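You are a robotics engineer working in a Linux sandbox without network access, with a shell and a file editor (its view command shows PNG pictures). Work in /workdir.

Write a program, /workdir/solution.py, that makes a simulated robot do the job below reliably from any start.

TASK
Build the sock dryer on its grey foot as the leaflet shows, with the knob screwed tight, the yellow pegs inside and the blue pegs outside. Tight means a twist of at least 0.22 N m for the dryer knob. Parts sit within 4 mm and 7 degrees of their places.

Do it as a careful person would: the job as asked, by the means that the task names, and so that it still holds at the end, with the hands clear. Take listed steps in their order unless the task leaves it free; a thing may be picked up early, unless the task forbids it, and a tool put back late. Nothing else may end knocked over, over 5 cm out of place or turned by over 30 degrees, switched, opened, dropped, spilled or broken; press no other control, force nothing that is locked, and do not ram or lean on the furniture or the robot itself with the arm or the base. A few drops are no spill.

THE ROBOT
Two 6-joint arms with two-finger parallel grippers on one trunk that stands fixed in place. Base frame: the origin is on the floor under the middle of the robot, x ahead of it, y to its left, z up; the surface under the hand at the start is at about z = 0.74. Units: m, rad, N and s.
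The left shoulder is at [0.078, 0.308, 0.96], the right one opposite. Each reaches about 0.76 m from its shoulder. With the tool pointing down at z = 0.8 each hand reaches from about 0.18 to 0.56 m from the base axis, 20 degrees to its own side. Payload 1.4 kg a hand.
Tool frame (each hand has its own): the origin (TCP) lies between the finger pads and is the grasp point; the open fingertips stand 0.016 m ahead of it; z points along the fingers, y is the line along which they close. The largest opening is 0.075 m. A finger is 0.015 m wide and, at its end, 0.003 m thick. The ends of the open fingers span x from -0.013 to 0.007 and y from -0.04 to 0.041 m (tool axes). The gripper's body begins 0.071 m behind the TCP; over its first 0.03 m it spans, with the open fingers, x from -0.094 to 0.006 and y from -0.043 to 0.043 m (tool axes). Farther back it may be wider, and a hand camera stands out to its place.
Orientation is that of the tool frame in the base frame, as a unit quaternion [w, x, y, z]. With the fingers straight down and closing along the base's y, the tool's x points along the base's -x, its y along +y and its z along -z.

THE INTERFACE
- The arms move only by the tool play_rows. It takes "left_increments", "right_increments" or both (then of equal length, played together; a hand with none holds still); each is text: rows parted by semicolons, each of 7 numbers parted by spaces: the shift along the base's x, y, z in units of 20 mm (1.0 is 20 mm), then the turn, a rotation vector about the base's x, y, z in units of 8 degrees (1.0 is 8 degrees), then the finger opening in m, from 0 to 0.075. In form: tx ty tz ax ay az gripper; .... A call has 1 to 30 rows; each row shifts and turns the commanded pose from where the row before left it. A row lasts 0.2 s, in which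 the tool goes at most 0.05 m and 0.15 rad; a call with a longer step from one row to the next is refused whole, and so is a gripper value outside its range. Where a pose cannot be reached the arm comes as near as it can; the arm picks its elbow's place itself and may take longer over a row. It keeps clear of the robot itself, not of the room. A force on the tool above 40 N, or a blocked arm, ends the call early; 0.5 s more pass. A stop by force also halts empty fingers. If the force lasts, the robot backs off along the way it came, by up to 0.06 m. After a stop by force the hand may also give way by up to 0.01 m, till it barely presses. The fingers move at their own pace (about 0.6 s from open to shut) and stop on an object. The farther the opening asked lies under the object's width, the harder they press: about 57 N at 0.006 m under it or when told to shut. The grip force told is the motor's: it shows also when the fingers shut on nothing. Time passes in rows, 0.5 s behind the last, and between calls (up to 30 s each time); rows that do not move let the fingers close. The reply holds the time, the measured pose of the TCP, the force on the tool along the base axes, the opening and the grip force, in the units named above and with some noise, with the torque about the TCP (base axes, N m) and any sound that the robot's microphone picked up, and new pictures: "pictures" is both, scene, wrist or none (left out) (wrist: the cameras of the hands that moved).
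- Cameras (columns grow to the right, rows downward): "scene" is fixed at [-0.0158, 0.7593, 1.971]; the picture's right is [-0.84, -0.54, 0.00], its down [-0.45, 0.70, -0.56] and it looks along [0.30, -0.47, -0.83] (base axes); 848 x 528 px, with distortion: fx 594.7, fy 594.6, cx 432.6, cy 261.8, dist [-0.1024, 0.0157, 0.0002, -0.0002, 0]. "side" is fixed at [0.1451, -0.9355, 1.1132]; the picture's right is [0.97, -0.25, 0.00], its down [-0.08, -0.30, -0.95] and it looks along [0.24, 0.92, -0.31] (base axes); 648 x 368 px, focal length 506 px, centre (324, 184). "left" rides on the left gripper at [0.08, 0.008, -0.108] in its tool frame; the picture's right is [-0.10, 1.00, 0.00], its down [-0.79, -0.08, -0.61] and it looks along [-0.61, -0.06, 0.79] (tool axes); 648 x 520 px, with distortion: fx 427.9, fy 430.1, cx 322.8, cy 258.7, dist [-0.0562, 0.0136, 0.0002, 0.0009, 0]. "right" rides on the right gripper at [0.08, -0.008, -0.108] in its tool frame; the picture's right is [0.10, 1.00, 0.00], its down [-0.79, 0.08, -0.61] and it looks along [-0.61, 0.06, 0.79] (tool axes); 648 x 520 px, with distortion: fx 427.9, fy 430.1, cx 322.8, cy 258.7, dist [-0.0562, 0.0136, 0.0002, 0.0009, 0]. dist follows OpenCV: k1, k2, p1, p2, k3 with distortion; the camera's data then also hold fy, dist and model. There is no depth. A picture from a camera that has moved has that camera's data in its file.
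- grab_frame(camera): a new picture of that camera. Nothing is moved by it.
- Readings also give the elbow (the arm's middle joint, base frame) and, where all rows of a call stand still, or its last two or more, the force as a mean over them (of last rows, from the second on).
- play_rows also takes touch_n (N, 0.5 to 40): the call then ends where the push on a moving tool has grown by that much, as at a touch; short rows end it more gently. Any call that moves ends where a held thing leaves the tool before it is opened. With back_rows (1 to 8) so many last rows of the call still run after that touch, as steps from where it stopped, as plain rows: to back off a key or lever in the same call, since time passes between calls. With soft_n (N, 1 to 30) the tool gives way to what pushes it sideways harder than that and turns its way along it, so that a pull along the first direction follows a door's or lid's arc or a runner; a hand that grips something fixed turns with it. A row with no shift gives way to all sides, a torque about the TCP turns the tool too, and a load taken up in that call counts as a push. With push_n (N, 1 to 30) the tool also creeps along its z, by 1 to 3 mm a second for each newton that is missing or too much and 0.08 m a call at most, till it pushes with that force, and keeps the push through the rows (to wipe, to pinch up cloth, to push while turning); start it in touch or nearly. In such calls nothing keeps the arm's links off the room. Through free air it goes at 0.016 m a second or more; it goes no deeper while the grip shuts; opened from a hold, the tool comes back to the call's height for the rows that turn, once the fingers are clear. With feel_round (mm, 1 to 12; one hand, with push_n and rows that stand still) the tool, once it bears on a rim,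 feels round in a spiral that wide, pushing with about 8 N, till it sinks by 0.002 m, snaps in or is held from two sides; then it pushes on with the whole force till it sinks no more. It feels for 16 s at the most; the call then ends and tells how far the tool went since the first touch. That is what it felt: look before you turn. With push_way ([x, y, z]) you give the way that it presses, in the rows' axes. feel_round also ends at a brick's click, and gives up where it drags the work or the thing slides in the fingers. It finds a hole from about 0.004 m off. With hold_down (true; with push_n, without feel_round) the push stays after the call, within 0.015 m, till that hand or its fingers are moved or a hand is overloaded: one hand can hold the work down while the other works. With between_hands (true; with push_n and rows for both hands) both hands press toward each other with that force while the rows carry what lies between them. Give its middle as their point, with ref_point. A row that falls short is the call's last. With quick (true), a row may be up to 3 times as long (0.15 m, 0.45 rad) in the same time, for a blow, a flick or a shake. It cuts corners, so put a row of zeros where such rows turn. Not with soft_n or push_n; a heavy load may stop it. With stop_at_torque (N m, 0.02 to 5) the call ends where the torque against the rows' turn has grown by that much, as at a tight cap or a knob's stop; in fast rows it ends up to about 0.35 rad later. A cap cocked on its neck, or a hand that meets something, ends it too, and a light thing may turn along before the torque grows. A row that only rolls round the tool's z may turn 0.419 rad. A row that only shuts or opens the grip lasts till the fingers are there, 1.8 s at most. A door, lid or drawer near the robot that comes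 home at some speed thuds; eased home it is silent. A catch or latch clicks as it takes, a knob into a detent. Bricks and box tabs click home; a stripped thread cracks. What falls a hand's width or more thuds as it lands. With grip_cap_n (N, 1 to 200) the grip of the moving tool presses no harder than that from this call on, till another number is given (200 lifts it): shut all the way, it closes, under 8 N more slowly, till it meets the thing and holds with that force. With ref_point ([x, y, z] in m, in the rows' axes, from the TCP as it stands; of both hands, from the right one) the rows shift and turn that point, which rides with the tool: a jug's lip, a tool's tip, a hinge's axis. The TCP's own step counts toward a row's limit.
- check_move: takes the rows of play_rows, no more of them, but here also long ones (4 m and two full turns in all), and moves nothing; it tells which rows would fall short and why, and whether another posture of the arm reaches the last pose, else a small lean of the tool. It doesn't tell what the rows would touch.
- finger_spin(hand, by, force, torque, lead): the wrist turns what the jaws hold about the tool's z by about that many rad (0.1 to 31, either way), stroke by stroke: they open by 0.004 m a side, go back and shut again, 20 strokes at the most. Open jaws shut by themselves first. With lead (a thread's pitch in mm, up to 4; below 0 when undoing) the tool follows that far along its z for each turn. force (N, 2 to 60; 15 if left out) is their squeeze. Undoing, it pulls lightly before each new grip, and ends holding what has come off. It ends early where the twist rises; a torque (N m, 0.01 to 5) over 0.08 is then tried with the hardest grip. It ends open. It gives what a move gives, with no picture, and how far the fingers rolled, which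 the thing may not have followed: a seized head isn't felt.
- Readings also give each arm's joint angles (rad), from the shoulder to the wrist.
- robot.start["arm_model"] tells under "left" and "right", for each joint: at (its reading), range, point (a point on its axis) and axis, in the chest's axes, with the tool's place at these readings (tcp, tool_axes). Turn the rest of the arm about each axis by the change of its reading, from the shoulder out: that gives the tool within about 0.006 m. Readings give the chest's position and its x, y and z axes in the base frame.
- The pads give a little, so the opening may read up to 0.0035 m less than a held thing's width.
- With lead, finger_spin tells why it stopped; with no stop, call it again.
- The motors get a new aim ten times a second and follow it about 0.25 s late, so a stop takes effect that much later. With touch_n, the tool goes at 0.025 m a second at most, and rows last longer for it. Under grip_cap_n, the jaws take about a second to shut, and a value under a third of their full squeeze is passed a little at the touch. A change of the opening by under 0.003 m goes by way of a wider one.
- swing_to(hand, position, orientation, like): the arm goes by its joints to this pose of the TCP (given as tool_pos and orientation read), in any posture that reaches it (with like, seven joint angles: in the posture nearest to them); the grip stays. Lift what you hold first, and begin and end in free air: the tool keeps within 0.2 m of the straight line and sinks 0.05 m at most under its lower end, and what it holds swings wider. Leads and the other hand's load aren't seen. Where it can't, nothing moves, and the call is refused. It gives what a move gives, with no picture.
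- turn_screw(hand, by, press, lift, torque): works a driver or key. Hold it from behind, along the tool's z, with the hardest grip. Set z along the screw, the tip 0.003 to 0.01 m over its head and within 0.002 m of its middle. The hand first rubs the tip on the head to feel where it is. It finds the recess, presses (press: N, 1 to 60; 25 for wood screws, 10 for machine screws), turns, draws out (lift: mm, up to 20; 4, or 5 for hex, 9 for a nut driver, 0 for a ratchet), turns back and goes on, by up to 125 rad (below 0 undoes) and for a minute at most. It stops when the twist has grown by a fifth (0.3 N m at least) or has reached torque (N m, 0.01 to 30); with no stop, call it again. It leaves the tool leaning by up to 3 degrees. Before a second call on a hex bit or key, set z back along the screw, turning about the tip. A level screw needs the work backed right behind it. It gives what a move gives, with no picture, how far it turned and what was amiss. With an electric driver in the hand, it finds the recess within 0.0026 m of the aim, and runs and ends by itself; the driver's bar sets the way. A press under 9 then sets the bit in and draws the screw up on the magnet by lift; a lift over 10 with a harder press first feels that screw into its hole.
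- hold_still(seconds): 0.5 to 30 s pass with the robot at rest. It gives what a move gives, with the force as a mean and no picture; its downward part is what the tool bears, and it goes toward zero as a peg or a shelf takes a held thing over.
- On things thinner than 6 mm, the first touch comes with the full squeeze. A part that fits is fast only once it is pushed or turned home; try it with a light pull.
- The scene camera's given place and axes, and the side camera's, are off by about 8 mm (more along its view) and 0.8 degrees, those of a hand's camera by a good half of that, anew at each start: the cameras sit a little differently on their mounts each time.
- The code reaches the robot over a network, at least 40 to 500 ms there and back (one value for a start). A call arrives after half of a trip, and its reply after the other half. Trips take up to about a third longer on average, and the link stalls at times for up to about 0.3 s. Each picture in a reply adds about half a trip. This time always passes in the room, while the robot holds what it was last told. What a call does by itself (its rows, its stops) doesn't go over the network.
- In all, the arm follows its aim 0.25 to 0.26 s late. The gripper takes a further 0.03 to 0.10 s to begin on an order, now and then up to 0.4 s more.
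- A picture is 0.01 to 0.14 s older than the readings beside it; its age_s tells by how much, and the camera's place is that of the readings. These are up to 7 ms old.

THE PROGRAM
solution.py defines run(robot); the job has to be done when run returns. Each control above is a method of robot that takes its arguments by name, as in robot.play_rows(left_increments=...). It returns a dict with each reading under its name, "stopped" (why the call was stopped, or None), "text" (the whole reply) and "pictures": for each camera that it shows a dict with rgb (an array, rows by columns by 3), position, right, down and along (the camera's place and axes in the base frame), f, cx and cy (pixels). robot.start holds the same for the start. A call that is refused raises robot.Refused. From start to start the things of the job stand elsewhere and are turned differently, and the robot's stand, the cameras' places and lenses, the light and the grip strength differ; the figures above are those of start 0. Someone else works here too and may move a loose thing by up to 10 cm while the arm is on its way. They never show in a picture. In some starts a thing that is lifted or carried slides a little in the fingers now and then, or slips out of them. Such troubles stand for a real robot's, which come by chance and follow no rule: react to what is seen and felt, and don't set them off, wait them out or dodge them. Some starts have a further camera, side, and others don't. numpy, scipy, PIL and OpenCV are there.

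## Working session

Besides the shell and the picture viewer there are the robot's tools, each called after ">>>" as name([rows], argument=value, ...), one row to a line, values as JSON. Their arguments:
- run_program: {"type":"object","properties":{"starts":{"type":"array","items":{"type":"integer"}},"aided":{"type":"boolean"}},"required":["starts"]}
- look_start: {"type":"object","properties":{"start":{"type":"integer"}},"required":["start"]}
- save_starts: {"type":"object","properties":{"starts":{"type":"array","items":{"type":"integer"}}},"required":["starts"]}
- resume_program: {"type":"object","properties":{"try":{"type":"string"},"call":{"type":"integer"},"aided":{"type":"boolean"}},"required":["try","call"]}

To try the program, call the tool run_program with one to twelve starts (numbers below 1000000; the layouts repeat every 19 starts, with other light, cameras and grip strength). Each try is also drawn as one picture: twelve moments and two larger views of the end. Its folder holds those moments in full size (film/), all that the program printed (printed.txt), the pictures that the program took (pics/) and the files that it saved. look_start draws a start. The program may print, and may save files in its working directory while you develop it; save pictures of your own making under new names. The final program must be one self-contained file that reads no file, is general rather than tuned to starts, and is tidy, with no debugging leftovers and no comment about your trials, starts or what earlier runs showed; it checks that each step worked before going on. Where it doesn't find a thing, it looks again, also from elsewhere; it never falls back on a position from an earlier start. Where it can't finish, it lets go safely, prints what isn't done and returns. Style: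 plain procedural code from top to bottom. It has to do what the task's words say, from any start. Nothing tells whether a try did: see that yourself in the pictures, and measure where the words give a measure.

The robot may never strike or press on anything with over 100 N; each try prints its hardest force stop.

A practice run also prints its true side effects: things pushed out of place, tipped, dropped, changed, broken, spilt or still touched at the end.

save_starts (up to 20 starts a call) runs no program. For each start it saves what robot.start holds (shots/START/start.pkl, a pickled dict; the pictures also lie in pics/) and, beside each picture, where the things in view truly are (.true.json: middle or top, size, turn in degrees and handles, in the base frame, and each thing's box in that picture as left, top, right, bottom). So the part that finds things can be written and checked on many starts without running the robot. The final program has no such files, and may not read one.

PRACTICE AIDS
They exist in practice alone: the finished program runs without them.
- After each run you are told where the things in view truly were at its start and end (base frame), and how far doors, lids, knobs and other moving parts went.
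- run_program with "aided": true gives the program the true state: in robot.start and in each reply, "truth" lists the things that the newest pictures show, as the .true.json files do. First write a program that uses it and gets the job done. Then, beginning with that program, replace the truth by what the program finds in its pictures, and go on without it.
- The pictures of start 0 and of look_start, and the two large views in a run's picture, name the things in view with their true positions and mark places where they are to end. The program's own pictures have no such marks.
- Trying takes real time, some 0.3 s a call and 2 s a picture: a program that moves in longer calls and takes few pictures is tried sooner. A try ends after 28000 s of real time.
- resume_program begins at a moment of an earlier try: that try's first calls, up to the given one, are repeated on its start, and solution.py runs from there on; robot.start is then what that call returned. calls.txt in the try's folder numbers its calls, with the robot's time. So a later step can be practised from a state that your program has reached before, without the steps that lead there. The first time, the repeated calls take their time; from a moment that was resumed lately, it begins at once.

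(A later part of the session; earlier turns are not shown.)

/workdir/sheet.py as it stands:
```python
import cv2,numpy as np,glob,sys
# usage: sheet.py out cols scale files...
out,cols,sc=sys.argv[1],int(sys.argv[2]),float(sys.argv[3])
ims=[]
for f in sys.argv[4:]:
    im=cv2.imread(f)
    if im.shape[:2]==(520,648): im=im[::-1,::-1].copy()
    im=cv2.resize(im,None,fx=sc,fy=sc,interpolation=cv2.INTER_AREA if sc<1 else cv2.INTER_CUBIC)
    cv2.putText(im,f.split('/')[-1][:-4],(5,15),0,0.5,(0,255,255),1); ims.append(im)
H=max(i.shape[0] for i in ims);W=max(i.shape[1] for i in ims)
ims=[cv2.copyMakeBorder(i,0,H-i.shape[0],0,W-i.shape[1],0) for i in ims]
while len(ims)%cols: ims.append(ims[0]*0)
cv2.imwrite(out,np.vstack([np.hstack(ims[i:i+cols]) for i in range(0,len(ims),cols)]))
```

```bash
cd /workdir; sed -n 395,737p src/70_handle.py
```

```text
def over_place(hand, on, seat, height, aside=(0, 0), tilt=(0, 0, 0)):
    """The tool's pose when the held thing is this far from its place, and turned about its tip (base axes)."""
    H = HANDS[hand]
    home = PARTS[on]['T'] @ seat
    tip = carry(home, FITS[PARTS[H['holds']]['kind']][1])
    return shift(tip + home[:3, 2] * height) @ delta([*aside[:2], 0, *tilt]) @ shift(-tip) @ home @ inv(H['grasp'])


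def off_place(name, on, seat):
    """How far a thing's tip is from its place, in the place's axes."""
    return carry(inv(PARTS[on]['T'] @ seat), tip_of(name)) - FITS[PARTS[name]['kind']][1]


def line_up(hand, on, seat, thorough):
    """Looks at the held thing and its place; the other hand looks too if the holder can't see both, or if asked."""
    depth, tip, _ = FITS[PARTS[HANDS[hand]['holds']]['kind']]
    seen = align(hand, on, take_picture(hand))
    for _ in range(2):
        if thorough or not seen:
            thorough = False
            seen = align(hand, on, watch(hand, on, carry(PARTS[on]['T'] @ seat, UP * depth + tip))) or seen
    return seen


EDGE_FIRST = dict(dish=-8 * DEG, post=7 * DEG, yellow=10 * DEG, blue=10 * DEG)
FIRST_DEPTH = dict(dish=0.008, post=0.0085, hub=0.009, arm=0.009, knob=0.009, yellow=0.011, blue=0.011)
FALL_HOME = ('dish', 'post', 'hub')


def work(hand, on, seat, steps, pace=0.003):
    """Each step gives the tip's height over its place, its shift aside, its tilt and its push."""
    press(hand, [over_place(hand, on, seat, *step[:3]) for step in steps], [step[3] for step in steps], pace)
    print('   ', (off_place(HANDS[hand]['holds'], on, seat) / MM).round(1), np.round(STATE['reply'][hand + '_ft_force']), end='')  # DEBUG
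    return off_place(HANDS[hand]['holds'], on, seat)[2]


def poise(hand, goal):
    """Brings the held thing's tip to rest at the goal."""
    H = HANDS[hand]
    tip = carry(H['grasp'], FITS[PARTS[H['holds']]['kind']][1])
    slide_to(hand, goal, 0.006)
    settle(hand, goal, 0.55 * MM + 0.003 * norm(tip), tip, 4)


def goes_in(hand, on, seat):
    """Aims the held thing a little way into its place; the soft arm gives way if it doesn't go in."""
    name = HANDS[hand]['holds']
    height = FITS[PARTS[name]['kind']][0] - FIRST_DEPTH[PARTS[name]['kind']]
    if off_place(name, on, seat)[2] > height + 0.0035:
        work(hand, on, seat, [(height, NONE, NONE, NONE)])
    off = off_place(name, on, seat)
    return off[2] < height + 0.0035 and norm(off[:2]) < 0.012


def peck(hand, on, seat):
    """Lowers the held thing straight onto its place; tells whether it goes in."""
    poise(hand, over_place(hand, on, seat, FITS[PARTS[HANDS[hand]['holds']]['kind']][0] + 0.003))
    print('\n  peck', HANDS[hand]['holds'], hand[0], (off_place(HANDS[hand]['holds'], on, seat) / MM).round(1), end='')  # DEBUG
    return goes_in(hand, on, seat)


def draw_in(hand, on, seat, mouth, way):
    """A blunt thing goes in edge first: it is tilted, drawn over the mouth and set upright.
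    Tells whether it may have caught."""
    name = HANDS[hand]['holds']
    tilt = EDGE_FIRST[PARTS[name]['kind']] * np.cross(UP, way)
    poise(hand, over_place(hand, on, seat, mouth + 0.003, -0.0045 * way, tilt))
    print('\n  draw', HANDS[hand]['holds'], hand[0], (off_place(HANDS[hand]['holds'], on, seat) / MM).round(1), end='')  # DEBUG
    work(hand, on, seat, [(mouth - 0.001, -0.0045 * way, tilt, -0.6 * UP),
                          (mouth - 0.001, -0.004 * way, tilt, way - 0.6 * UP),
                          (mouth - 0.002, 0.005 * way, tilt, 2 * way - 0.6 * UP)], 0.0015)
    if PARTS[name]['kind'] in HEADS and norm(off_place(name, on, seat)[:2]) > 0.018:
        return False
    work(hand, on, seat, [(mouth - 0.002, 0.003 * way, tilt, way - 2 * UP),
                          (mouth - 0.004, 0.002 * way, 0.5 * tilt, 0.5 * way - 2.5 * UP),
                          (mouth - 0.006, NONE, NONE, -2.5 * UP)])
    return True


def sway(hand, on, seat, height, down, sideways, tilt, twisting):
    """Bears down on the held thing while pushing and tilting it all round and turning it to and fro."""
    angles = np.linspace(0, 4 * np.pi, 25)
    ways = np.sqrt(np.sin(angles / 4).clip(0))[:, None] * turn(2, angles)[:, :3, 0]
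    print('\n  sway', down, end='')  # DEBUG
    tilts = tilt * np.cross(UP, ways) + UP * (twisting * norm(ways) * np.sin(1.5 * angles))[:, None]
    steps = [(height, NONE, turned, sideways * way - down * UP) for turned, way in zip(tilts, ways)]
    return work(hand, on, seat, steps, 0.007)


def enter_place(hand, on, seat, attempt):
    """One attempt to get the held thing's tip into its place."""
    if peck(hand, on, seat):
        return True
    name = HANDS[hand]['holds']
    kind = PARTS[name]['kind']
    mouth = max(off_place(name, on, seat)[2], FITS[kind][0] - 0.0025)
    if kind in EDGE_FIRST and (kind != 'post' or attempt % 2):
        way = (PARTS[on]['T'] @ seat @ turn(2, np.pi / 2 + attempt * (np.pi if kind in HEADS else 2.4)))[:3, 0]
        if not draw_in(hand, on, seat, mouth, way):
            return False
        if goes_in(hand, on, seat):
            return True
    sway(hand, on, seat, off_place(name, on, seat)[2] - 0.001, 2, 1.1 if kind == 'post' else 1.6, 0, 3 * DEG)
    return goes_in(hand, on, seat)


def beside_slot(pic, name, on, seat):
    """Whether the picture shows a held peg beside its arm, and not in the slot."""
    across = (PARTS[on]['T'] @ seat)[:3, 1]
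    arm = max((observe(pic, on, [0.005, 0.005, 0.003, 0.02, 0.02, 0.06], 0.009, shift(across * aside) @ PARTS[on]['T'])
               for aside in (0, -0.008, 0.008)), key=lambda f: f['evidence'])
    return arm['match'] > 0.7 and arm['count'] > 40 and norm((inv(arm['T'] @ seat) @ PARTS[name]['T'])[:2, 3]) > 0.009


def push_home(hand, on, seat):
    """Pushes a thing that has entered its place down and rocks it on where it sticks; tells whether it is home."""
    name = HANDS[hand]['holds']
    depth = FITS[PARTS[name]['kind']][0]
    set_pose(on, shift((PARTS[on]['T'] @ seat)[:3, :3] @ (off_place(name, on, seat) * [0.7, 0.7, 0])) @ PARTS[on]['T'])
    print('\n  push', end='')  # DEBUG
    height = work(hand, on, seat, [(0, NONE, NONE, -1.5 * UP)], 0.004)
    for force in (3, 3, 4, 4, 6, 8):
        before = height
        if height > 0.0012:
            height = sway(hand, on, seat, max(height - 0.006, -0.001), force, 0.4, 2 * DEG, 1.5 * DEG)
        if height < 0.004 or before - height < 0.001:
            relax(hand)
            pic = take_picture(hand)
            align(hand, on, pic)
            if PARTS[name]['kind'] in HEADS and beside_slot(pic, name, on, seat):
                print('  beside')  # DEBUG
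                return False
            *aside, height = off_place(name, on, seat)
            print('  home', (off_place(name, on, seat) / MM).round(1))  # DEBUG
            if height < (0.0045 if name in FALL_HOME else 0.0028):
                return True
            if height > depth - 0.012 and (norm(aside) > 0.004 or force > 3):
                return False
    return name in FALL_HOME and height < 0.012


def put_in(hand, on, seat):
    """Brings the held thing over its place, lines it up by sight and lowers it till it is home."""
    H = HANDS[hand]
    name = H['holds']
    depth, tip, _ = FITS[PARTS[name]['kind']]
    mouth = carry(seat, UP * depth + tip)
    set_pose(on, shift(carry(PARTS[on]['T'], mouth)) @ turn(2, heading(PARTS[on]['T'])) @ shift(-mouth))
    PARTS[name]['homes'][1:] = [(on, PARTS[on]['T'] @ seat, seat)]
    STATE.update(doubt=FIRST_DOUBT.copy(), last_sight=NONE)
    travel(hand, over_place(hand, on, seat, depth + HOVER))
    if name == 'dish':
        see_held(take_picture(hand))
    elif not line_up(hand, on, seat, False):
        find_dryer()
        raise Trouble('the place of the %s is not where it was' % name)
    H['place'], free_sag = (on, seat), H['sag']
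    for attempt in range(5):
        if slack(joints_for(hand, over_place(hand, on, seat, depth + 0.005))) < 0.04:
            raise Trouble('the %s has shifted in the fingers' % name)
        if name != 'dish':
            slide_to(hand, over_place(hand, on, seat, depth + 0.005), 0.006)
            line_up(hand, on, seat, name in ('post', 'knob') or attempt > 0)
        if name == 'knob':
            home = catch_thread(hand, on, seat, attempt)
        else:
            home = enter_place(hand, on, seat, attempt) and push_home(hand, on, seat)
        if home:
            return
        H['sag'] = free_sag
        draw_out(hand, on, seat)
    H['place'] = None
    find_dryer()
    raise Trouble('the %s does not go in' % name)


def draw_out(hand, on, seat):
    """Lifts the held thing clear of its place; it is rocked meanwhile, so that it doesn't take the dryer along."""
    name = HANDS[hand]['holds']
    depth = FITS[PARTS[name]['kind']][0]
    for _ in range(4):
        height = off_place(name, on, seat)[2]
        if height < depth + 0.004:
            heights = np.linspace(height, depth + 0.009, int((depth + 0.009 - height) / 0.002) + 2)[1:]
            print('\n  out', end='')  # DEBUG
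            work(hand, on, seat, [(h, NONE, 1.5 * DEG * (h < depth) * turn(2, k)[:3, 0], NONE)
                                  for k, h in enumerate(heights)], 0.007)


def seen_height(pic, name):
    """How far over its place the picture puts a fitted thing; infinite if it doesn't show both."""
    part = PARTS[name]
    on, seat = part['place']
    under = observe(pic, on, [0.004] * 3 + [0.02, 0.02, 0.05])
    if under['match'] < 0.55 or under['count'] < 18:
        print('    check', name, 'unseen')  # DEBUG
        return np.inf
    place = under['T'] @ seat
    play = 0.05 if part['kind'] == 'arm' else 0.02
    found = track(pic, part['model'], place, [0.0007, 0.0007, 0.006, play, play, 0.05], 0.006, [name], place[:3, 3])
    print('    check', name, '%d %d' % (under['match'] * 100, found['match'] * 100), (error_about(place[:3, 3], found['T'], place)[:3] * 1e3).round(1))  # DEBUG
    return (inv(place) @ found['T'])[2, 3] if found['match'] + found['score'] > 1 else np.inf


def lowest_seen(pic, name, enough):
    """The least height over its place that pictures give for a fitted thing.
    It looks from new sides till that is low enough."""
    names = [name, PARTS[name]['on']]
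    points = np.vstack([carry(PARTS[n]['T'], PARTS[n]['model']['edges'][::5, :3]) for n in names])
    far = 0.4 if name in FALL_HOME else 0.3
    height = seen_height(pic, name)
    for _ in range(3):
        if height > enough:
            last = unit((middle_of(PARTS[name]) - pic['T'][:3, 3]) * [1, 1, 0])
            pic = picture_of(points, far - 0.1, far, names,
                             liking=lambda sight: -np.abs(sight[:, 2] + 0.6) - 0.6 * np.abs(sight @ last))
            height = min(height, seen_height(pic, name))
    return height


def with_fitted(name):
    """The drawing of a thing with all that is fitted on it, and their names."""
    others = [(*with_fitted(other), part['place'][1])
              for other, part in PARTS.items() if part['state'] == 'fitted' and part['on'] == name]
    model = HEADS.get(PARTS[name]['kind'], PARTS[name]['model'])
    return joined(model, [(other, seat) for other, _,
                          seat in others]), [name] + [n for _, names, _ in others for n in names]


def find_dryer():
    """Finds the dryer anew by its uppermost parts; gives the picture. Each arm has some play of its own."""
    root = 'hub' if fitted('hub') else 'post' if fitted('post') else 'foot'
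    model, names = with_fitted(root)
    T, pic = find_again(model, names, 0.5 - 0.04 * len(fitted('arm')))
    before = shift(PARTS[root]['T'][:3, 3]) @ turn(2, heading(PARTS[root]['T']))
    # A flat view doesn't show how the socket is turned.
    if root == 'foot' and unit(carry(T, UP * 0.05) - pic['T'][:3, 3])[2] > -0.5:
        T = T @ turn(2, heading(before) - heading(T))
    if norm((T - before)[:2, 3]) > 0.008 or root == 'foot':
        note('foot', T @ inv(before) @ PARTS['foot']['T'], [])
    set_pose(root, T)
    for name in names[1:]:
        on, seat = PARTS[name]['place']
        set_pose(name, PARTS[on]['T'] @ seat)
    for name in fitted('arm'):
        found = track(pic, with_fitted(name)[0], PARTS[name]['T'], [0.005] * 3 + [0.03, 0.03, 0.06], 0.008, names)
        if found['match'] > 0.55:
            set_pose(name, PARTS[name]['T'] @ turn(2, heading(inv(PARTS[name]['T']) @ found['T'])))
    return pic


# ---------------------------------------------------------------- the knob

TIGHT = 0.45   # as the motors read it: the 0.22 N m that is asked for, the joints' own friction and a reserve


def round_the_stud(hand, axis, grip, angles, height):
    """Joint angles with which the leaning hand goes clockwise round the stud."""
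    return joints_for(hand, axis @ shift(UP * height) @ turn(2, -np.asarray(angles)) @ grip)


def catch_thread(hand, on, seat, attempt):
    """Sets the knob on the stud and gives it its first stroke; tells whether it then sits there."""
    H = HANDS[hand]
    park(OTHER[hand])
    away = unit((tip_of('knob') - carry(tool(hand), H['mount'][:3, 3])) * [1, 1, 0])
    set_pose(on, shift(away * (0, 0, -2, 2, 0)[attempt] * MM) @ PARTS[on]['T'])
    peck(hand, on, seat)
    follow({hand: round_the_stud(hand, PARTS[on]['T'] @ seat, inv(H['grasp']),
                                 np.linspace(0, STROKE, 24)[[*range(1, 24), 23]], 0)}, free=False)
    relax(hand)
    STATE['doubt'] = FIRST_DOUBT.copy()
    seen = line_up(hand, on, seat, False)
    if 0.002 < norm(off_place('knob', on, seat)[:2]) < 0.006:
        align(hand, on, watch(hand, on, tip_of('knob')))
    off = off_place('knob', on, seat)
    print('  thread', (off / MM).round(1))  # DEBUG
    return seen and norm(off[:2]) < 0.003 and off[2] < 0.011


def twist_on_knob(hand, axis):
    """The twist against turning clockwise that the motors read."""
    reply = STATE['reply']
    return (reply[hand + '_torque']
            + np.cross(tool(hand)[:3, 3] - axis[:3, 3], reply[hand + '_ft_force'])) @ axis[:3, 2]


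def lean_on_knob(hand, axis, grip):
    """Leads the soft wrist farther and farther round till the twist is reached; gives the twist."""
    for lead in np.arange(0.06, 0.21, 0.015):
        turned = -heading(inv(axis) @ tool(hand) @ inv(grip))
        follow({hand: round_the_stud(hand, axis, grip, [turned + lead] * 3, -0.002)}, free=False)
        print('  lead %.2f %.1f %.2f' % (lead, turned / DEG, twist_on_knob(hand, axis)), STATE['reply'][hand + '_torque'], STATE['reply'][hand + '_ft_force'])  # DEBUG
        if twist_on_knob(hand, axis) > TIGHT:
            break
    return twist_on_knob(hand, axis)


def tighten():
    """Turns the knob down stroke by stroke till it holds the twist."""
    table, knob = grips('knob'), PARTS['knob']
    some = np.nonzero(np.isfinite(table['placing']))[0]
    costs = {hand: placing_costs(hand, 'knob', table['pose'][some], table['width'][some] + 0.006,
                                 (table['cost'] + table['placing'])[some],
                                 [knob['T']])[:, 0] for hand in SIDE}
    hand = min(SIDE, key=lambda h: costs[h].min() + 0.5 * parked(h))
    if not np.isfinite(costs[hand].min()):
        raise Trouble('cannot reach the knob')
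    grip, opening = table['pose'][some[costs[hand].argmin()]], table['width'][0] + 0.014
    park(OTHER[hand])
    set_opening(hand, opening)
    travel(hand, knob['T'] @ grip @ shift(-UP * STANDOFF))
    found = observe(take_picture(hand), 'hub', [0.004] * 3 + [0.015, 0.015, 0.06])
    if found['match'] < 0.5:
        find_dryer()
        raise Trouble('cannot see the hub')
    set_pose('hub', shift(found['T'][:3, 3]) @ turn(2, heading(found['T'])))
    axis, twists = knob['T'], [0]
    slide_to(hand, axis @ shift(UP * 0.003) @ grip, free=False)
    for _ in range(30):
        fingers(hand, 0)
        if HANDS[hand]['width'] < 0.033:
            lose('knob')
            raise Trouble('the knob has left the stud')
        path = round_the_stud(hand, axis, grip, np.linspace(0, STROKE, 22)[[*range(1, 22), 21]], -0.003)
        if follow({hand: path}, free=False, stop_at_torque=0.3):
            twists.append(lean_on_knob(hand, axis, grip))
        turned = -heading(inv(axis) @ tool(hand) @ inv(grip))
        print('  stroke %d %.2f' % (turned / DEG, twist_on_knob(hand, axis)), ((inv(axis) @ tool(hand) @ inv(grip))[:3, 3] / MM).round(1), HANDS[hand]['width'])  # DEBUG
        relax(hand, opening)
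        if twists[-1] > TIGHT or sum(t > 0.75 * TIGHT for t in twists) >= 3:
            break
        follow({hand: paced(hand, round_the_stud(hand, axis, grip, np.linspace(turned, 0, 12), 0.002))})
    slide_to(hand, tool(hand) @ shift(-UP * STANDOFF))
    height = lowest_seen(take_picture(hand), 'knob', 0.0035)
    find_dryer()
    if max(twists) < 0.75 * TIGHT and 0.006 < height < np.inf:
        knob.update(state='loose', T=knob['T'] @ shift(UP * height))
        raise Trouble('the knob has not caught the thread')
    if max(twists) < 0.75 * TIGHT or height > 0.0035:
        raise Trouble('the knob is not tight yet')
```

```bash
cd /workdir; P=runs/023_start82/pics; python sheet.py v/a.png 4 0.5 $(for n in 363 367 370 375 378 382 391 394 397 400 407 409 414 416 424 426 431 433 443 446 450 453 455 456; do ls $P/${n}_*.png; done)
```

```text
(no output)
```

View /workdir/v/a.png

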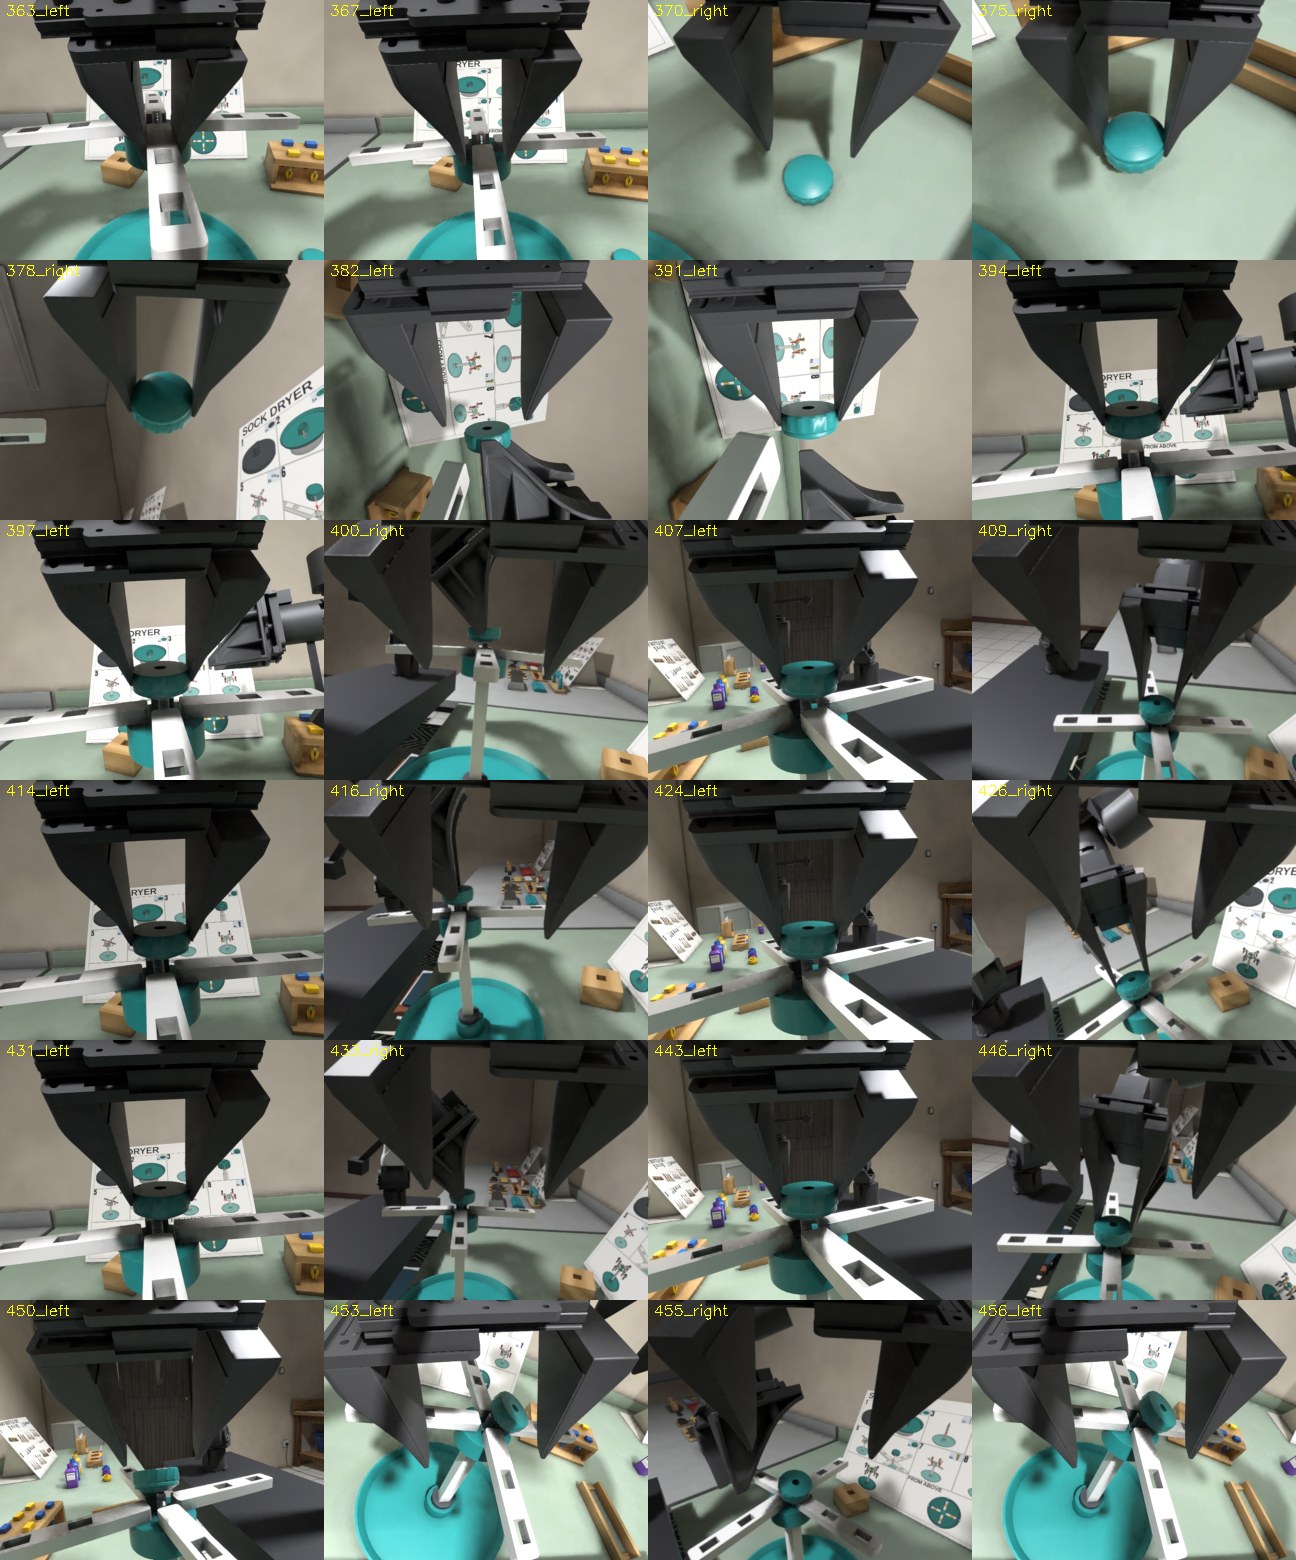

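```bash
cd /workdir; P=runs/023_start82/pics; python sheet.py v/a.png 4 0.5 $(for n in 003 007 010 014 017 021 025 028 032 041 050 055; do ls $P/${n}_*.png; done); grep -n -i -E 'knob|twin' src/[1-6]*.py | cut -c1-200
```

```text
src/10_geom.py:1:"""Builds the sock dryer: dish, post, hub, arms, knob, yellow pegs, blue pegs.
src/15_models.py:148:def draw_knob():
src/15_models.py:224:MODELS = dict(foot=draw_foot(), dish=draw_dish(), post=draw_post(), hub=draw_hub(), arm=draw_arm(), knob=draw_knob(),
src/50_find.py:27:    foot=SQUARE, dish=[EYE], hub=SQUARE, knob=[EYE], block=SQUARE, stand=either_way([EYE]), rack=[EYE], leaflet=[EYE],
src/50_find.py:32:    knob=[lying('knob', turn(0, np.pi), 9.5)], post=either_way([lying('post', turn(1, np.pi / 2), 8)]),
src/50_find.py:39:            knob=([TEAL], 0.009, [(0, 0, 20, 0)]), block=([WOOD], 0.025, [(0, 0, 42, 0)]),
src/50_find.py:276:WANTED = dict(foot=1, dish=1, stand=1, block=1, leaflet=1, hub=1, knob=1, rack=1, arm=4, post=1, yellow=4, blue=4)
src/60_plan.py:47:    if kind == 'knob':
src/60_plan.py:76:            arm=(0.02, (0, 0, -0.02), 15), knob=(0.009, (0, 0, 0), 20),
src/60_plan.py:142:    if PARTS[name]['kind'] == 'knob':
src/60_plan.py:254:    if kind == 'knob':
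```

View /workdir/v/a.png

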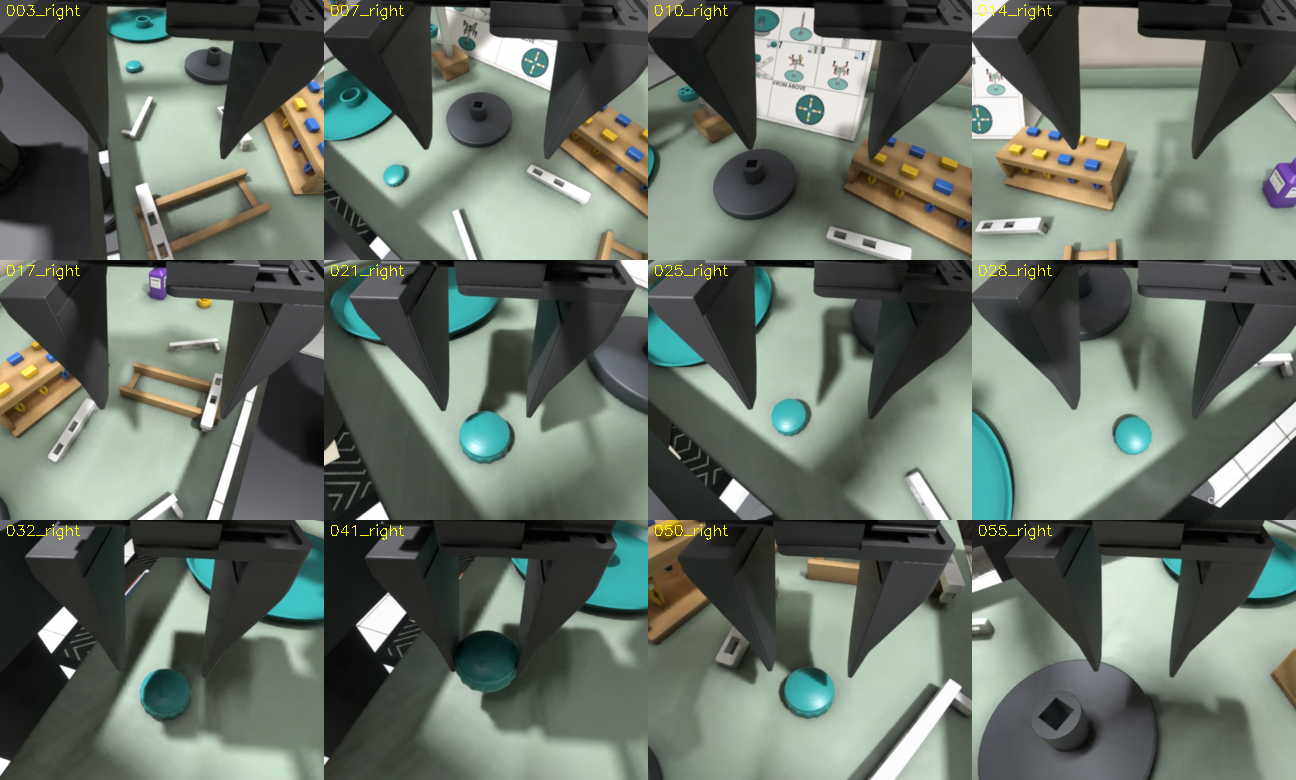

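```bash
cd /workdir; cat src/50_find.py
```

```text
# ---------------------------------------------------------------- finding things

CELL = 0.005
GRID = np.stack(np.meshgrid(np.arange(0.15, 0.84, CELL), np.arange(-0.64, 0.66, CELL), indexing='ij'), -1)
ROUGH = [0.04, 0.04, 0.025, 0.07, 0.07, 0.15]
FINE = [0.006, 0.006, 0.003, 0.012, 0.012, 0.12]
FIXTURES = ('stand', 'rack', 'block', 'leaflet')


def lying(kind, pose, height):
    """A resting pose with the model's middle over the origin at this height (mm)."""
    return shift(UP * height * MM) @ pose @ shift(-MODELS[kind]['middle'])


def turns(count, period=2 * np.pi):
    return turn(2, np.arange(count) * period / count)


def either_way(poses):
    return [turn(2, yaw * DEG) @ T for T in poses for yaw in (0, 180)]


SQUARE = list(turns(8, np.pi / 2))
AS_LAID_OUT = dict(
    foot=SQUARE, dish=[EYE], hub=SQUARE, knob=[EYE], block=SQUARE, stand=either_way([EYE]), rack=[EYE], leaflet=[EYE],
    arm=either_way([lying('arm', turn(0, np.pi / 2), 9), lying('arm', turn(0, -np.pi / 2), 9),
                    lying('arm', turn(1, 11 * DEG), 6.4), lying('arm', EYE, 19.5)]))
FALLEN = dict(
    arm=either_way([lying('arm', turn(0, np.pi), 14.5)]), hub=[lying('hub', T @ turn(0, np.pi), 11) for T in SQUARE],
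    knob=[lying('knob', turn(0, np.pi), 9.5)], post=either_way([lying('post', turn(1, np.pi / 2), 8)]),
    **{colour: either_way([lying(colour, turn(1, 92.5 * DEG) @ turn(2, np.pi / 2), 5.9),
                           lying(colour, turn(1, 83 * DEG), 7.6)])
       for colour in ('yellow', 'blue')})
# What gives a kind away from above: colours, their height, and patches (x, y, hx, hy) of them; hy = 0 is a disc.
CUES = dict(foot=([PLAIN], 0.018, [(0, 0, 66, 0)]), dish=([TEAL], 0.01, [(0, 0, 114, 0)]),
            hub=([TEAL], 0.014, [(0, 0, 28, 0)]),
            knob=([TEAL], 0.009, [(0, 0, 20, 0)]), block=([WOOD], 0.025, [(0, 0, 42, 0)]),
            arm=([PLAIN], 0.016, [(0, 0, 54, 9)]),
            stand=([YELLOW, BLUE], 0.075, [(*T[:2, 3] / MM, 11, 8) for T in STAND_PLACES]),
            rack=([WOOD], 0.014, [(0, s * 30, 90, 7) for s in (1, -1)]), leaflet=([PLAIN], 0.002, [(12, 0, 12, 213)]),
            post=([PLAIN], 0.012, [(0, 0, 100, 8)]), yellow=([YELLOW], 0.008, [(0, 0, 30, 7)]),
            blue=([BLUE], 0.008, [(0, 0, 30, 7)]))


def rests_of(kind):
    return AS_LAID_OUT.get(kind, []) + FALLEN.get(kind, [])


def add_part(name, kind, T, on=None):
    state = 'fixed' if kind in FIXTURES else 'loose'
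    PARTS[name] = dict(kind=kind, model=MODELS[kind], T=T, on=on, state=state, mark=None, failed=0, homes=[])


def riders(name):
    return [other for other, part in PARTS.items() if part['on'] == name and part['state'] == 'loose']


def appearance(name):
    """The drawing to fit for a thing, and the things in it: the stand has its pegs' heads, the block its post."""
    part = PARTS[name]
    others = riders(name) if part['kind'] in ('stand', 'block') else []
    return joined(part['model'], [(HEADS.get(PARTS[o]['kind'], PARTS[o]['model']), inv(part['T']) @ PARTS[o]['T'])
                                  for o in others]), [name, *others]


def as_laid_out(kind):
    if kind == 'leaflet':
        return dict(MODELS[kind], solids=[])
    if kind == 'stand':
        return joined(MODELS[kind], [(draw_peg_head(YELLOW_OR_BLUE), T) for T in STAND_PLACES])
    return joined(MODELS[kind], [(MODELS['post'], POST_IN_BLOCK)] if kind == 'block' else [])


def covers_for(pic, middle, size, leave_out=(), margin=0.8 * MM):
    """All that may hide a thing of this size from the camera."""
    eye = pic['T'][:3, 3]
    way = middle - eye
    covers = own_covers(pic) + [(gripper_solids(pic['other_width']), pic['other_tool'], 0.003)]
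    for name, part in PARTS.items():
        to = middle_of(part) - eye
        along = np.clip(to @ way / (way @ way), 0, 1)
        if name not in leave_out and norm(to - along * way) < part['model']['size'] + size + 0.005:
            covers.append((part['model']['solids'], part['T'], margin))
    return covers


def from_above(pictures, colours, height):
    """How much of the colours the pictures show at each cell of the grid, and how often the cell was seen."""
    points = np.c_[GRID.reshape(-1, 2), np.full(GRID[..., 0].size, height)]
    total, count = np.zeros(len(points)), np.zeros(len(points))
    for pic in pictures:
        covers = own_covers(pic, 3 * MM) + [(p['model']['solids'], p['T'], 0.008 if name == 'leaflet' else 0.003)
                                            for name, p in PARTS.items() if name != 'rack' and p['on'] != 'stand']
        uv, seen = in_view(pic, points, covers)
        total[seen] += np.max([colour_at(pic, colour, uv[seen]) for colour in colours], 0)
        count += seen
    return (total / np.maximum(count, 1)).reshape(GRID.shape[:2]), count.reshape(GRID.shape[:2])


def proposals(pictures, cue, level=TABLE):
    """Places where the pictures show the cue with other colours round it: (match, pose), the best first."""
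    colours, height, patches = cue
    amount, count = from_above(pictures, colours, level + height)
    reach = int(max(np.hypot(abs(x) + hx, abs(y) + hy) for x, y, hx, hy in patches) * MM / CELL) + 8
    cells = np.stack(np.meshgrid(*[np.arange(-reach, reach + 1) * CELL] * 2, [0], indexing='ij'), -1)[:, :, 0]
    blocks = np.array([(*patch, -999, 999) for patch in patches]) * MM
    yaws = np.arange(-90, 90, 6) * DEG if patches[0][3] else np.zeros(1)
    seen = (count > 0).astype(np.float32)
    matches = []
    for yaw in yaws:
        local = cells @ turn(2, yaw)[:3, :3]
        out = block_distance(blocks, local)
        inside, around = out < 0.001, (out > 0.007) & (out < 0.02 + 0.1 * height)
        if patches[0][3] > 100:
            around &= local[..., 0] < 0.015
        match = 0
        for sign, area in ((1, inside), (-1, around)):
            kernel = (area / area.sum()).astype(np.float32)
            known = cv2.filter2D(seen, -1, kernel, borderType=cv2.BORDER_CONSTANT)
            coloured = cv2.filter2D(amount.astype(np.float32), -1, kernel, borderType=cv2.BORDER_CONSTANT)
            match = match + sign * coloured / (0.25 + 0.75 * known)
        matches.append(match)
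    best, which = np.max(matches, 0), np.argmax(matches, 0)
    peaks = np.argwhere((best >= cv2.dilate(best, np.ones((7, 7), np.uint8))) & (best > 0.22))
    return sorted([(best[i, j], shift([*GRID[i, j], level]) @ turn(2, yaws[which[i, j]])) for i, j in peaks],
                  key=lambda p: -p[0])


def range_to(pic, point):
    return norm(point - pic['T'][:3, 3])


def at_height(pic, T, point, height):
    """Slides a pose along the line of sight till its point (part frame) is at this height."""
    at = carry(T, point)
    way = at - pic['T'][:3, 3]
    return shift(way * (height - at[2]) / min(way[2], -0.05)) @ T


def track(pic, model, guess, doubt, reach, leave_out=(), about=None, yaws=(0,)):
    """Fits a drawing that is expected within reach (m) of the guess, at one of the yaws.
    The doubt holds about its middle or the given point."""
    middle = carry(guess, model['middle'])
    covers = covers_for(pic, middle, model['size'] + reach, leave_out)
    best = scan(pic, model, guess @ turn(2, yaws), int(min(reach * pic['f'] / range_to(pic, middle), 70)) + 2, covers)
    if not best:
        return dict(NO_FIT, T=guess)
    spans = (10, 8, 6, 4, 3, 2, 2) if reach > 0.02 else (6, 4, 3, 2, 2)
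    return fit(pic, model, guess, shift(middle if about is None else about), doubt, covers, best[0][1], spans)


def best_views(pictures, model, T, leave_out=()):
    """The pictures that show a good share of the thing, the best first."""
    middle, points = carry(T, model['middle']), carry(T, model['edges'][::3, :3])
    shares = [in_view(pic, points, covers_for(pic, middle, model['size'], leave_out))[1].mean() for pic in pictures]
    order = np.argsort([range_to(pic, middle) - 0.6 * share for pic, share in zip(pictures, shares)])
    return [pictures[k] for k in order if shares[k] > 0.35]


def is_long(model):
    """Whether the thing's turn on the table is plain from its outline."""
    return (model['blocks'][:, 3] > 0).any() and model['size'] > 0.03


def identify(pictures, model, place, rests, rough=False, leave_out=()):
    """Tries the resting poses at a place. Gives how well the pictures bear out the best, its pose and its fits."""
    views = best_views(pictures, model, place @ rests[0], leave_out)[:9 if rough else 4]
    doubt = ROUGH if rough else FINE
    best = (0, None, [])
    for pic in views[:2]:
        middle = carry(place @ rests[0], model['middle'])
        covers = covers_for(pic, middle, model['size'] + 0.02, leave_out)
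        reach = int(min((0.04 if rough else 0.018) * pic['f'] / range_to(pic, middle), 60))
        swings = turn(2, np.arange(-15, 16, 5) * DEG) if len(rests) > 1 and is_long(model) else [EYE]
        tried = [(*hit, rest) for rest in rests for hit in scan(pic, model, place @ swings @ rest, reach, covers)[:1]]
        for _, T, rest in sorted(tried, key=lambda t: -t[0])[:4]:
            T = at_height(pic, T, model['middle'], carry(place @ rest, model['middle'])[2])
            first = fit(pic, model, T, shift(carry(T, model['middle'])), doubt, covers, None, (10, 8, 6, 4, 3, 2))
            if first['score'] < 0.3:
                continue
            base = first['T'] @ inv(rest)
            T = shift([*base[:2, 3], place[2, 3]]) @ turn(2, heading(base)) @ rest
            fits = [(view, track(view, model, T, doubt, 0.05 if rough else 0.011, leave_out)) for view in views]
            support = sum(f['score'] * f['shown'] for _, f in fits) / (30 + sum(f['shown'] for _, f in fits))
            best = max(best, (support, T, fits), key=lambda b: b[0])
        if best[0] > 0.8:
            break
    return best


def note(name, T, fits, doubt=ON_TABLE):
    """Takes a thing's new place and lets its sightings count in the calibration."""
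    set_pose(name, T)
    new_mark(name, doubt)
    for pic, found in fits:
        if found['score'] > 0.55 and found['count'] > 30:
            add_sighting(pic, PARTS[name]['mark'], found)


def names_of(kind):
    return [name for name, part in PARTS.items() if part['kind'] == kind]


def missing():
    return [kind for kind, wanted in WANTED.items() if len(names_of(kind)) < wanted and kind not in STATE['absent']]


def fitted(kind):
    return [name for name in names_of(kind) if PARTS[name]['state'] == 'fitted']


def forget(name):
    for other in [other for other, part in PARTS.items() if part['on'] == name]:
        forget(other)
    del PARTS[name]


def taken(model, T):
    """Whether a known thing fills the place of this one."""
    balls = stuffing(model)
    return clearance((carry(T, balls[:, :3]), balls[:, 3])) < -0.007


def discover(pictures, kind, sure, first_time):
    """Adds the missing things of a kind. At first all lie as laid out; later they may have fallen."""
    rough = first_time and kind in ('foot', 'dish', 'stand')
    rests = AS_LAID_OUT.get(kind, []) if first_time else rests_of(kind)
    groups = [[pic] for pic in pictures] if rough else [pictures]
    places = [p for group in groups for p in proposals(group, CUES[kind])[:10]]
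    if kind in FALLEN and 'dish' in PARTS and not first_time:
        dish = PARTS['dish']['T']
        places += [p for p in proposals(pictures, CUES[kind], dish[2, 3] + 0.0032) if norm((p[1] - dish)[:2, 3]) < 0.11]
    doubtful = []
    for _, place in sorted(places, key=lambda p: -p[0])[:4 + 2 * WANTED[kind]] if rests else []:
        if kind in missing() and all(norm(middle_of(PARTS[o]) - place[:3, 3]) > 0.03 for o in names_of(kind)):
            found = identify(pictures, as_laid_out(kind), place, rests, rough)
            if found[0] > 0.65:
                enter(pictures, kind, found, rough)
            elif found[0] > sure:
                doubtful.append(found)
    for found in sorted(doubtful, key=lambda f: -f[0]):
        enter(pictures, kind, found, rough)


def peg_colours(fits):
    """The colour of the peg in each hole of the stand: the four yellowest heads are yellow."""
    heads = carry(np.array(STAND_PLACES), UP * 0.009)
    yellowness = np.zeros(len(heads))
    for pic, found in fits:
        if found['score'] > 0.4:
            uv, seen = in_view(pic, carry(found['T'], heads), own_covers(pic))
            yellowness += found['score'] * seen * (colour_at(pic, YELLOW, uv) - colour_at(pic, BLUE, uv))
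    return ['yellow' if rank < WANTED['yellow'] else 'blue' for rank in np.argsort(np.argsort(-yellowness))]


def enter(pictures, kind, found, rough):
    _, T, fits = found
    if kind not in missing() or kind in FALLEN and taken(MODELS[kind], T):
        return
    name = kind if WANTED[kind] == 1 else next(kind + str(k) for k in range(9) if kind + str(k) not in PARTS)
    add_part(name, kind, T)
    note(name, T, [] if kind == 'leaflet' else fits)
    if kind == 'block':
        add_part('post', 'post', T @ POST_IN_BLOCK, on=name)
    if kind == 'stand':
        for k, (colour, place) in enumerate(zip(peg_colours(fits), STAND_PLACES)):
            add_part(colour + str(k), colour, T @ place, on=name)
    calibrate(8 if rough else 2)
    for pic in pictures:
        place_camera(pic)


# The large things come first: they calibrate the arms for the small ones.
WANTED = dict(foot=1, dish=1, stand=1, block=1, leaflet=1, hub=1, knob=1, rack=1, arm=4, post=1, yellow=4, blue=4)


def discover_all(pictures, sure, first_time):
    for kind in WANTED:
        if kind in missing():
            discover(pictures, kind, sure, first_time)


# ---------------------------------------------------------------- looking

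SURVEY = [((0.23, 0.38, 0.96), -70, 0), ((0.29, 0.17, 1.0), -30, -2), ((0.36, 0.16, 0.97), -15, 14),
          ((0.36, 0.42, 0.98), 5, 12), ((0.24, 0.22, 0.96), 70, 0)]


def share_seen(hand, T, points, leave_out):
    """The share of the points that the hand's camera would see from the tool pose T."""
    pic = dict(HANDS[hand]['lens'], tool=T, T=T @ HANDS[hand]['mount'], width=OPEN,
               other_tool=tool(OTHER[hand]), other_width=HANDS[OTHER[hand]]['width'])
    middle = points.mean(0)
    return in_view(pic, points, covers_for(pic, middle, norm(points - middle).max(), leave_out, 0.003))[1].mean()


def viewpoints(hand, points, near, far, leave_out=(), liking=lambda sight: -0.3 * sight[:, 2]):
    """Free poses for a look at the points, as (merit, share seen, hand, tool pose). liking judges lines of sight."""
    random, count, middle = STATE['random'], 1500, points.mean(0)
    R = pointing(np.zeros((count, 3)), random.uniform(-np.pi, np.pi, count), random.uniform(-30, 50, count) * DEG)
    R = R @ turn(0, random.normal(0, 0.15, count))
    rays = unit(np.c_[random.uniform(-0.12, 0.12, count), random.uniform(-0.35, 0.1, count), np.ones(count)])
    looked_at = R @ HANDS[hand]['mount'] @ shift(rays * random.uniform(near, far, (count, 1)))
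    poses = shift(middle - carry(looked_at, np.zeros(3))) @ R
    poses[0] = tool(hand)
    q = joints_for(hand, poses, 2)
    way = middle - (poses @ HANDS[hand]['mount'])[:, :3, 3]
    effort = norm((q - HANDS[hand]['q']) * JOINT_REACH)
    merit = liking(unit(way)) - 1.5 * norm(way) - 0.25 * effort + np.minimum(slack(q), 0.25)
    order, best = np.argsort(-merit)[slack(q[np.argsort(-merit)]) > 0.08], []
    for first in range(0, len(order), 150):
        if len(best) < 30:
            some = order[first:first + 150]
            balls = arm_balls(hand, q[some], poses[some], OPEN)
            best += list(some[(clearance(balls) > 0.026) & (gap_to_other_hand(hand, balls) > 0.044)][:40])
    shares = [share_seen(hand, poses[k], points, leave_out) for k in best]
    return [(merit[k] + 2 * share, share, hand, poses[k]) for k, share in zip(best, shares)]


def free_hands():
    return [hand for hand in SIDE if not HANDS[hand]['holds']]


def picture_of(points, near=0.2, far=0.36, leave_out=(), **options):
    """Takes a picture of the points with the free hand that can see them best."""
    views = [(-9, 0, None, None)]
    for farther in (0, 0.08, 0.18):
        views += [view for hand in free_hands()
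                  for view in viewpoints(hand, points, near + farther / 2, far + farther, leave_out, **options)]
        _, share, hand, T = max(views, key=lambda v: v[0])
        if share > 0.5:
            break
    if hand is None:
        raise Trouble('no place to look from')
    if norm(twist(inv(tool(hand)) @ T)) > 0.01:
        travel(hand, T)
    if HANDS[hand]['opening'] < OPEN:
        fingers(hand, OPEN)
    return take_picture(hand)


def next_to_see(pictures, kind, near, tried):
    """Points round the likeliest place of a missing thing: where its colour shows, or where no picture has looked."""
    colours, height, _ = CUES[kind]
    amount, count = from_above(pictures, colours, TABLE + height)
    points = np.dstack([GRID, np.full(count.shape, TABLE + height)])
    bare = clearance((points.reshape(-1, 1, 3) + UP * 0.004, np.zeros(1))).reshape(count.shape) > 0.004
    bare &= (GRID[..., 0] > 0.165) & (GRID[..., 0] < 0.76) & (np.abs(GRID[..., 1]) < 0.56)
    interest = cv2.GaussianBlur(bare * (amount * 5 + (count == 0)), (0, 0), 0.04 / CELL)
    interest *= 1 / (1 + (norm(GRID - near[:2]) / (0.6 if near[2] == 0 else 0.12)) ** 2)
    for place in tried:
        interest *= 1 - 0.9 * np.exp(-0.5 * (norm(GRID - place) / 0.06) ** 2)
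    tried.append(GRID.reshape(-1, 2)[interest.argmax()])
    return points[::3, ::3][(bare & (norm(GRID - tried[-1]) < 0.09))[::3, ::3]]


def search(pictures, near, first_time=False):
    """Looks from one place after another till all things are known."""
    tried = []
    for attempt in range(12):
        if pictures:
            discover_all(pictures, 0.65 if attempt < 3 else 0.55 if attempt < 7 else 0.47, first_time)
        if not missing():
            return
        try:
            pictures.append(picture_of(next_to_see(pictures, missing()[0], near, tried), 0.24, 0.4))
        except Trouble as trouble:
            print('looking elsewhere:', trouble)
    print('not found so far:', ', '.join(missing()))
    STATE['absent'] += [kind for kind in missing() if kind in ('rack', 'leaflet')]


def survey(robot):
    """Both hands look over the table from a few places high above it."""
    pictures = [take_picture(hand, robot.start['pictures'][hand]) for hand in SIDE]
    for position, yaw, lean in SURVEY:
        poses = {hand: pointing(np.multiply(position, [1, s, 1]), yaw * s * DEG, lean * DEG)
                 for hand, s in SIDE.items()}
        follow({hand: paced(hand, straight(hand, poses[hand])) for hand in SIDE})
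        pictures += [take_picture(hand) for hand in SIDE]
    for hand in SIDE:
        own = [pic for pic in pictures if pic['hand'] == hand]
        learn_table_colour(hand, own)
        learn_mount(hand, own[:4])
        HANDS[hand]['lens'] = own[0]
    search([place_camera(pic) for pic in pictures], STATE['lost_at'], True)
```

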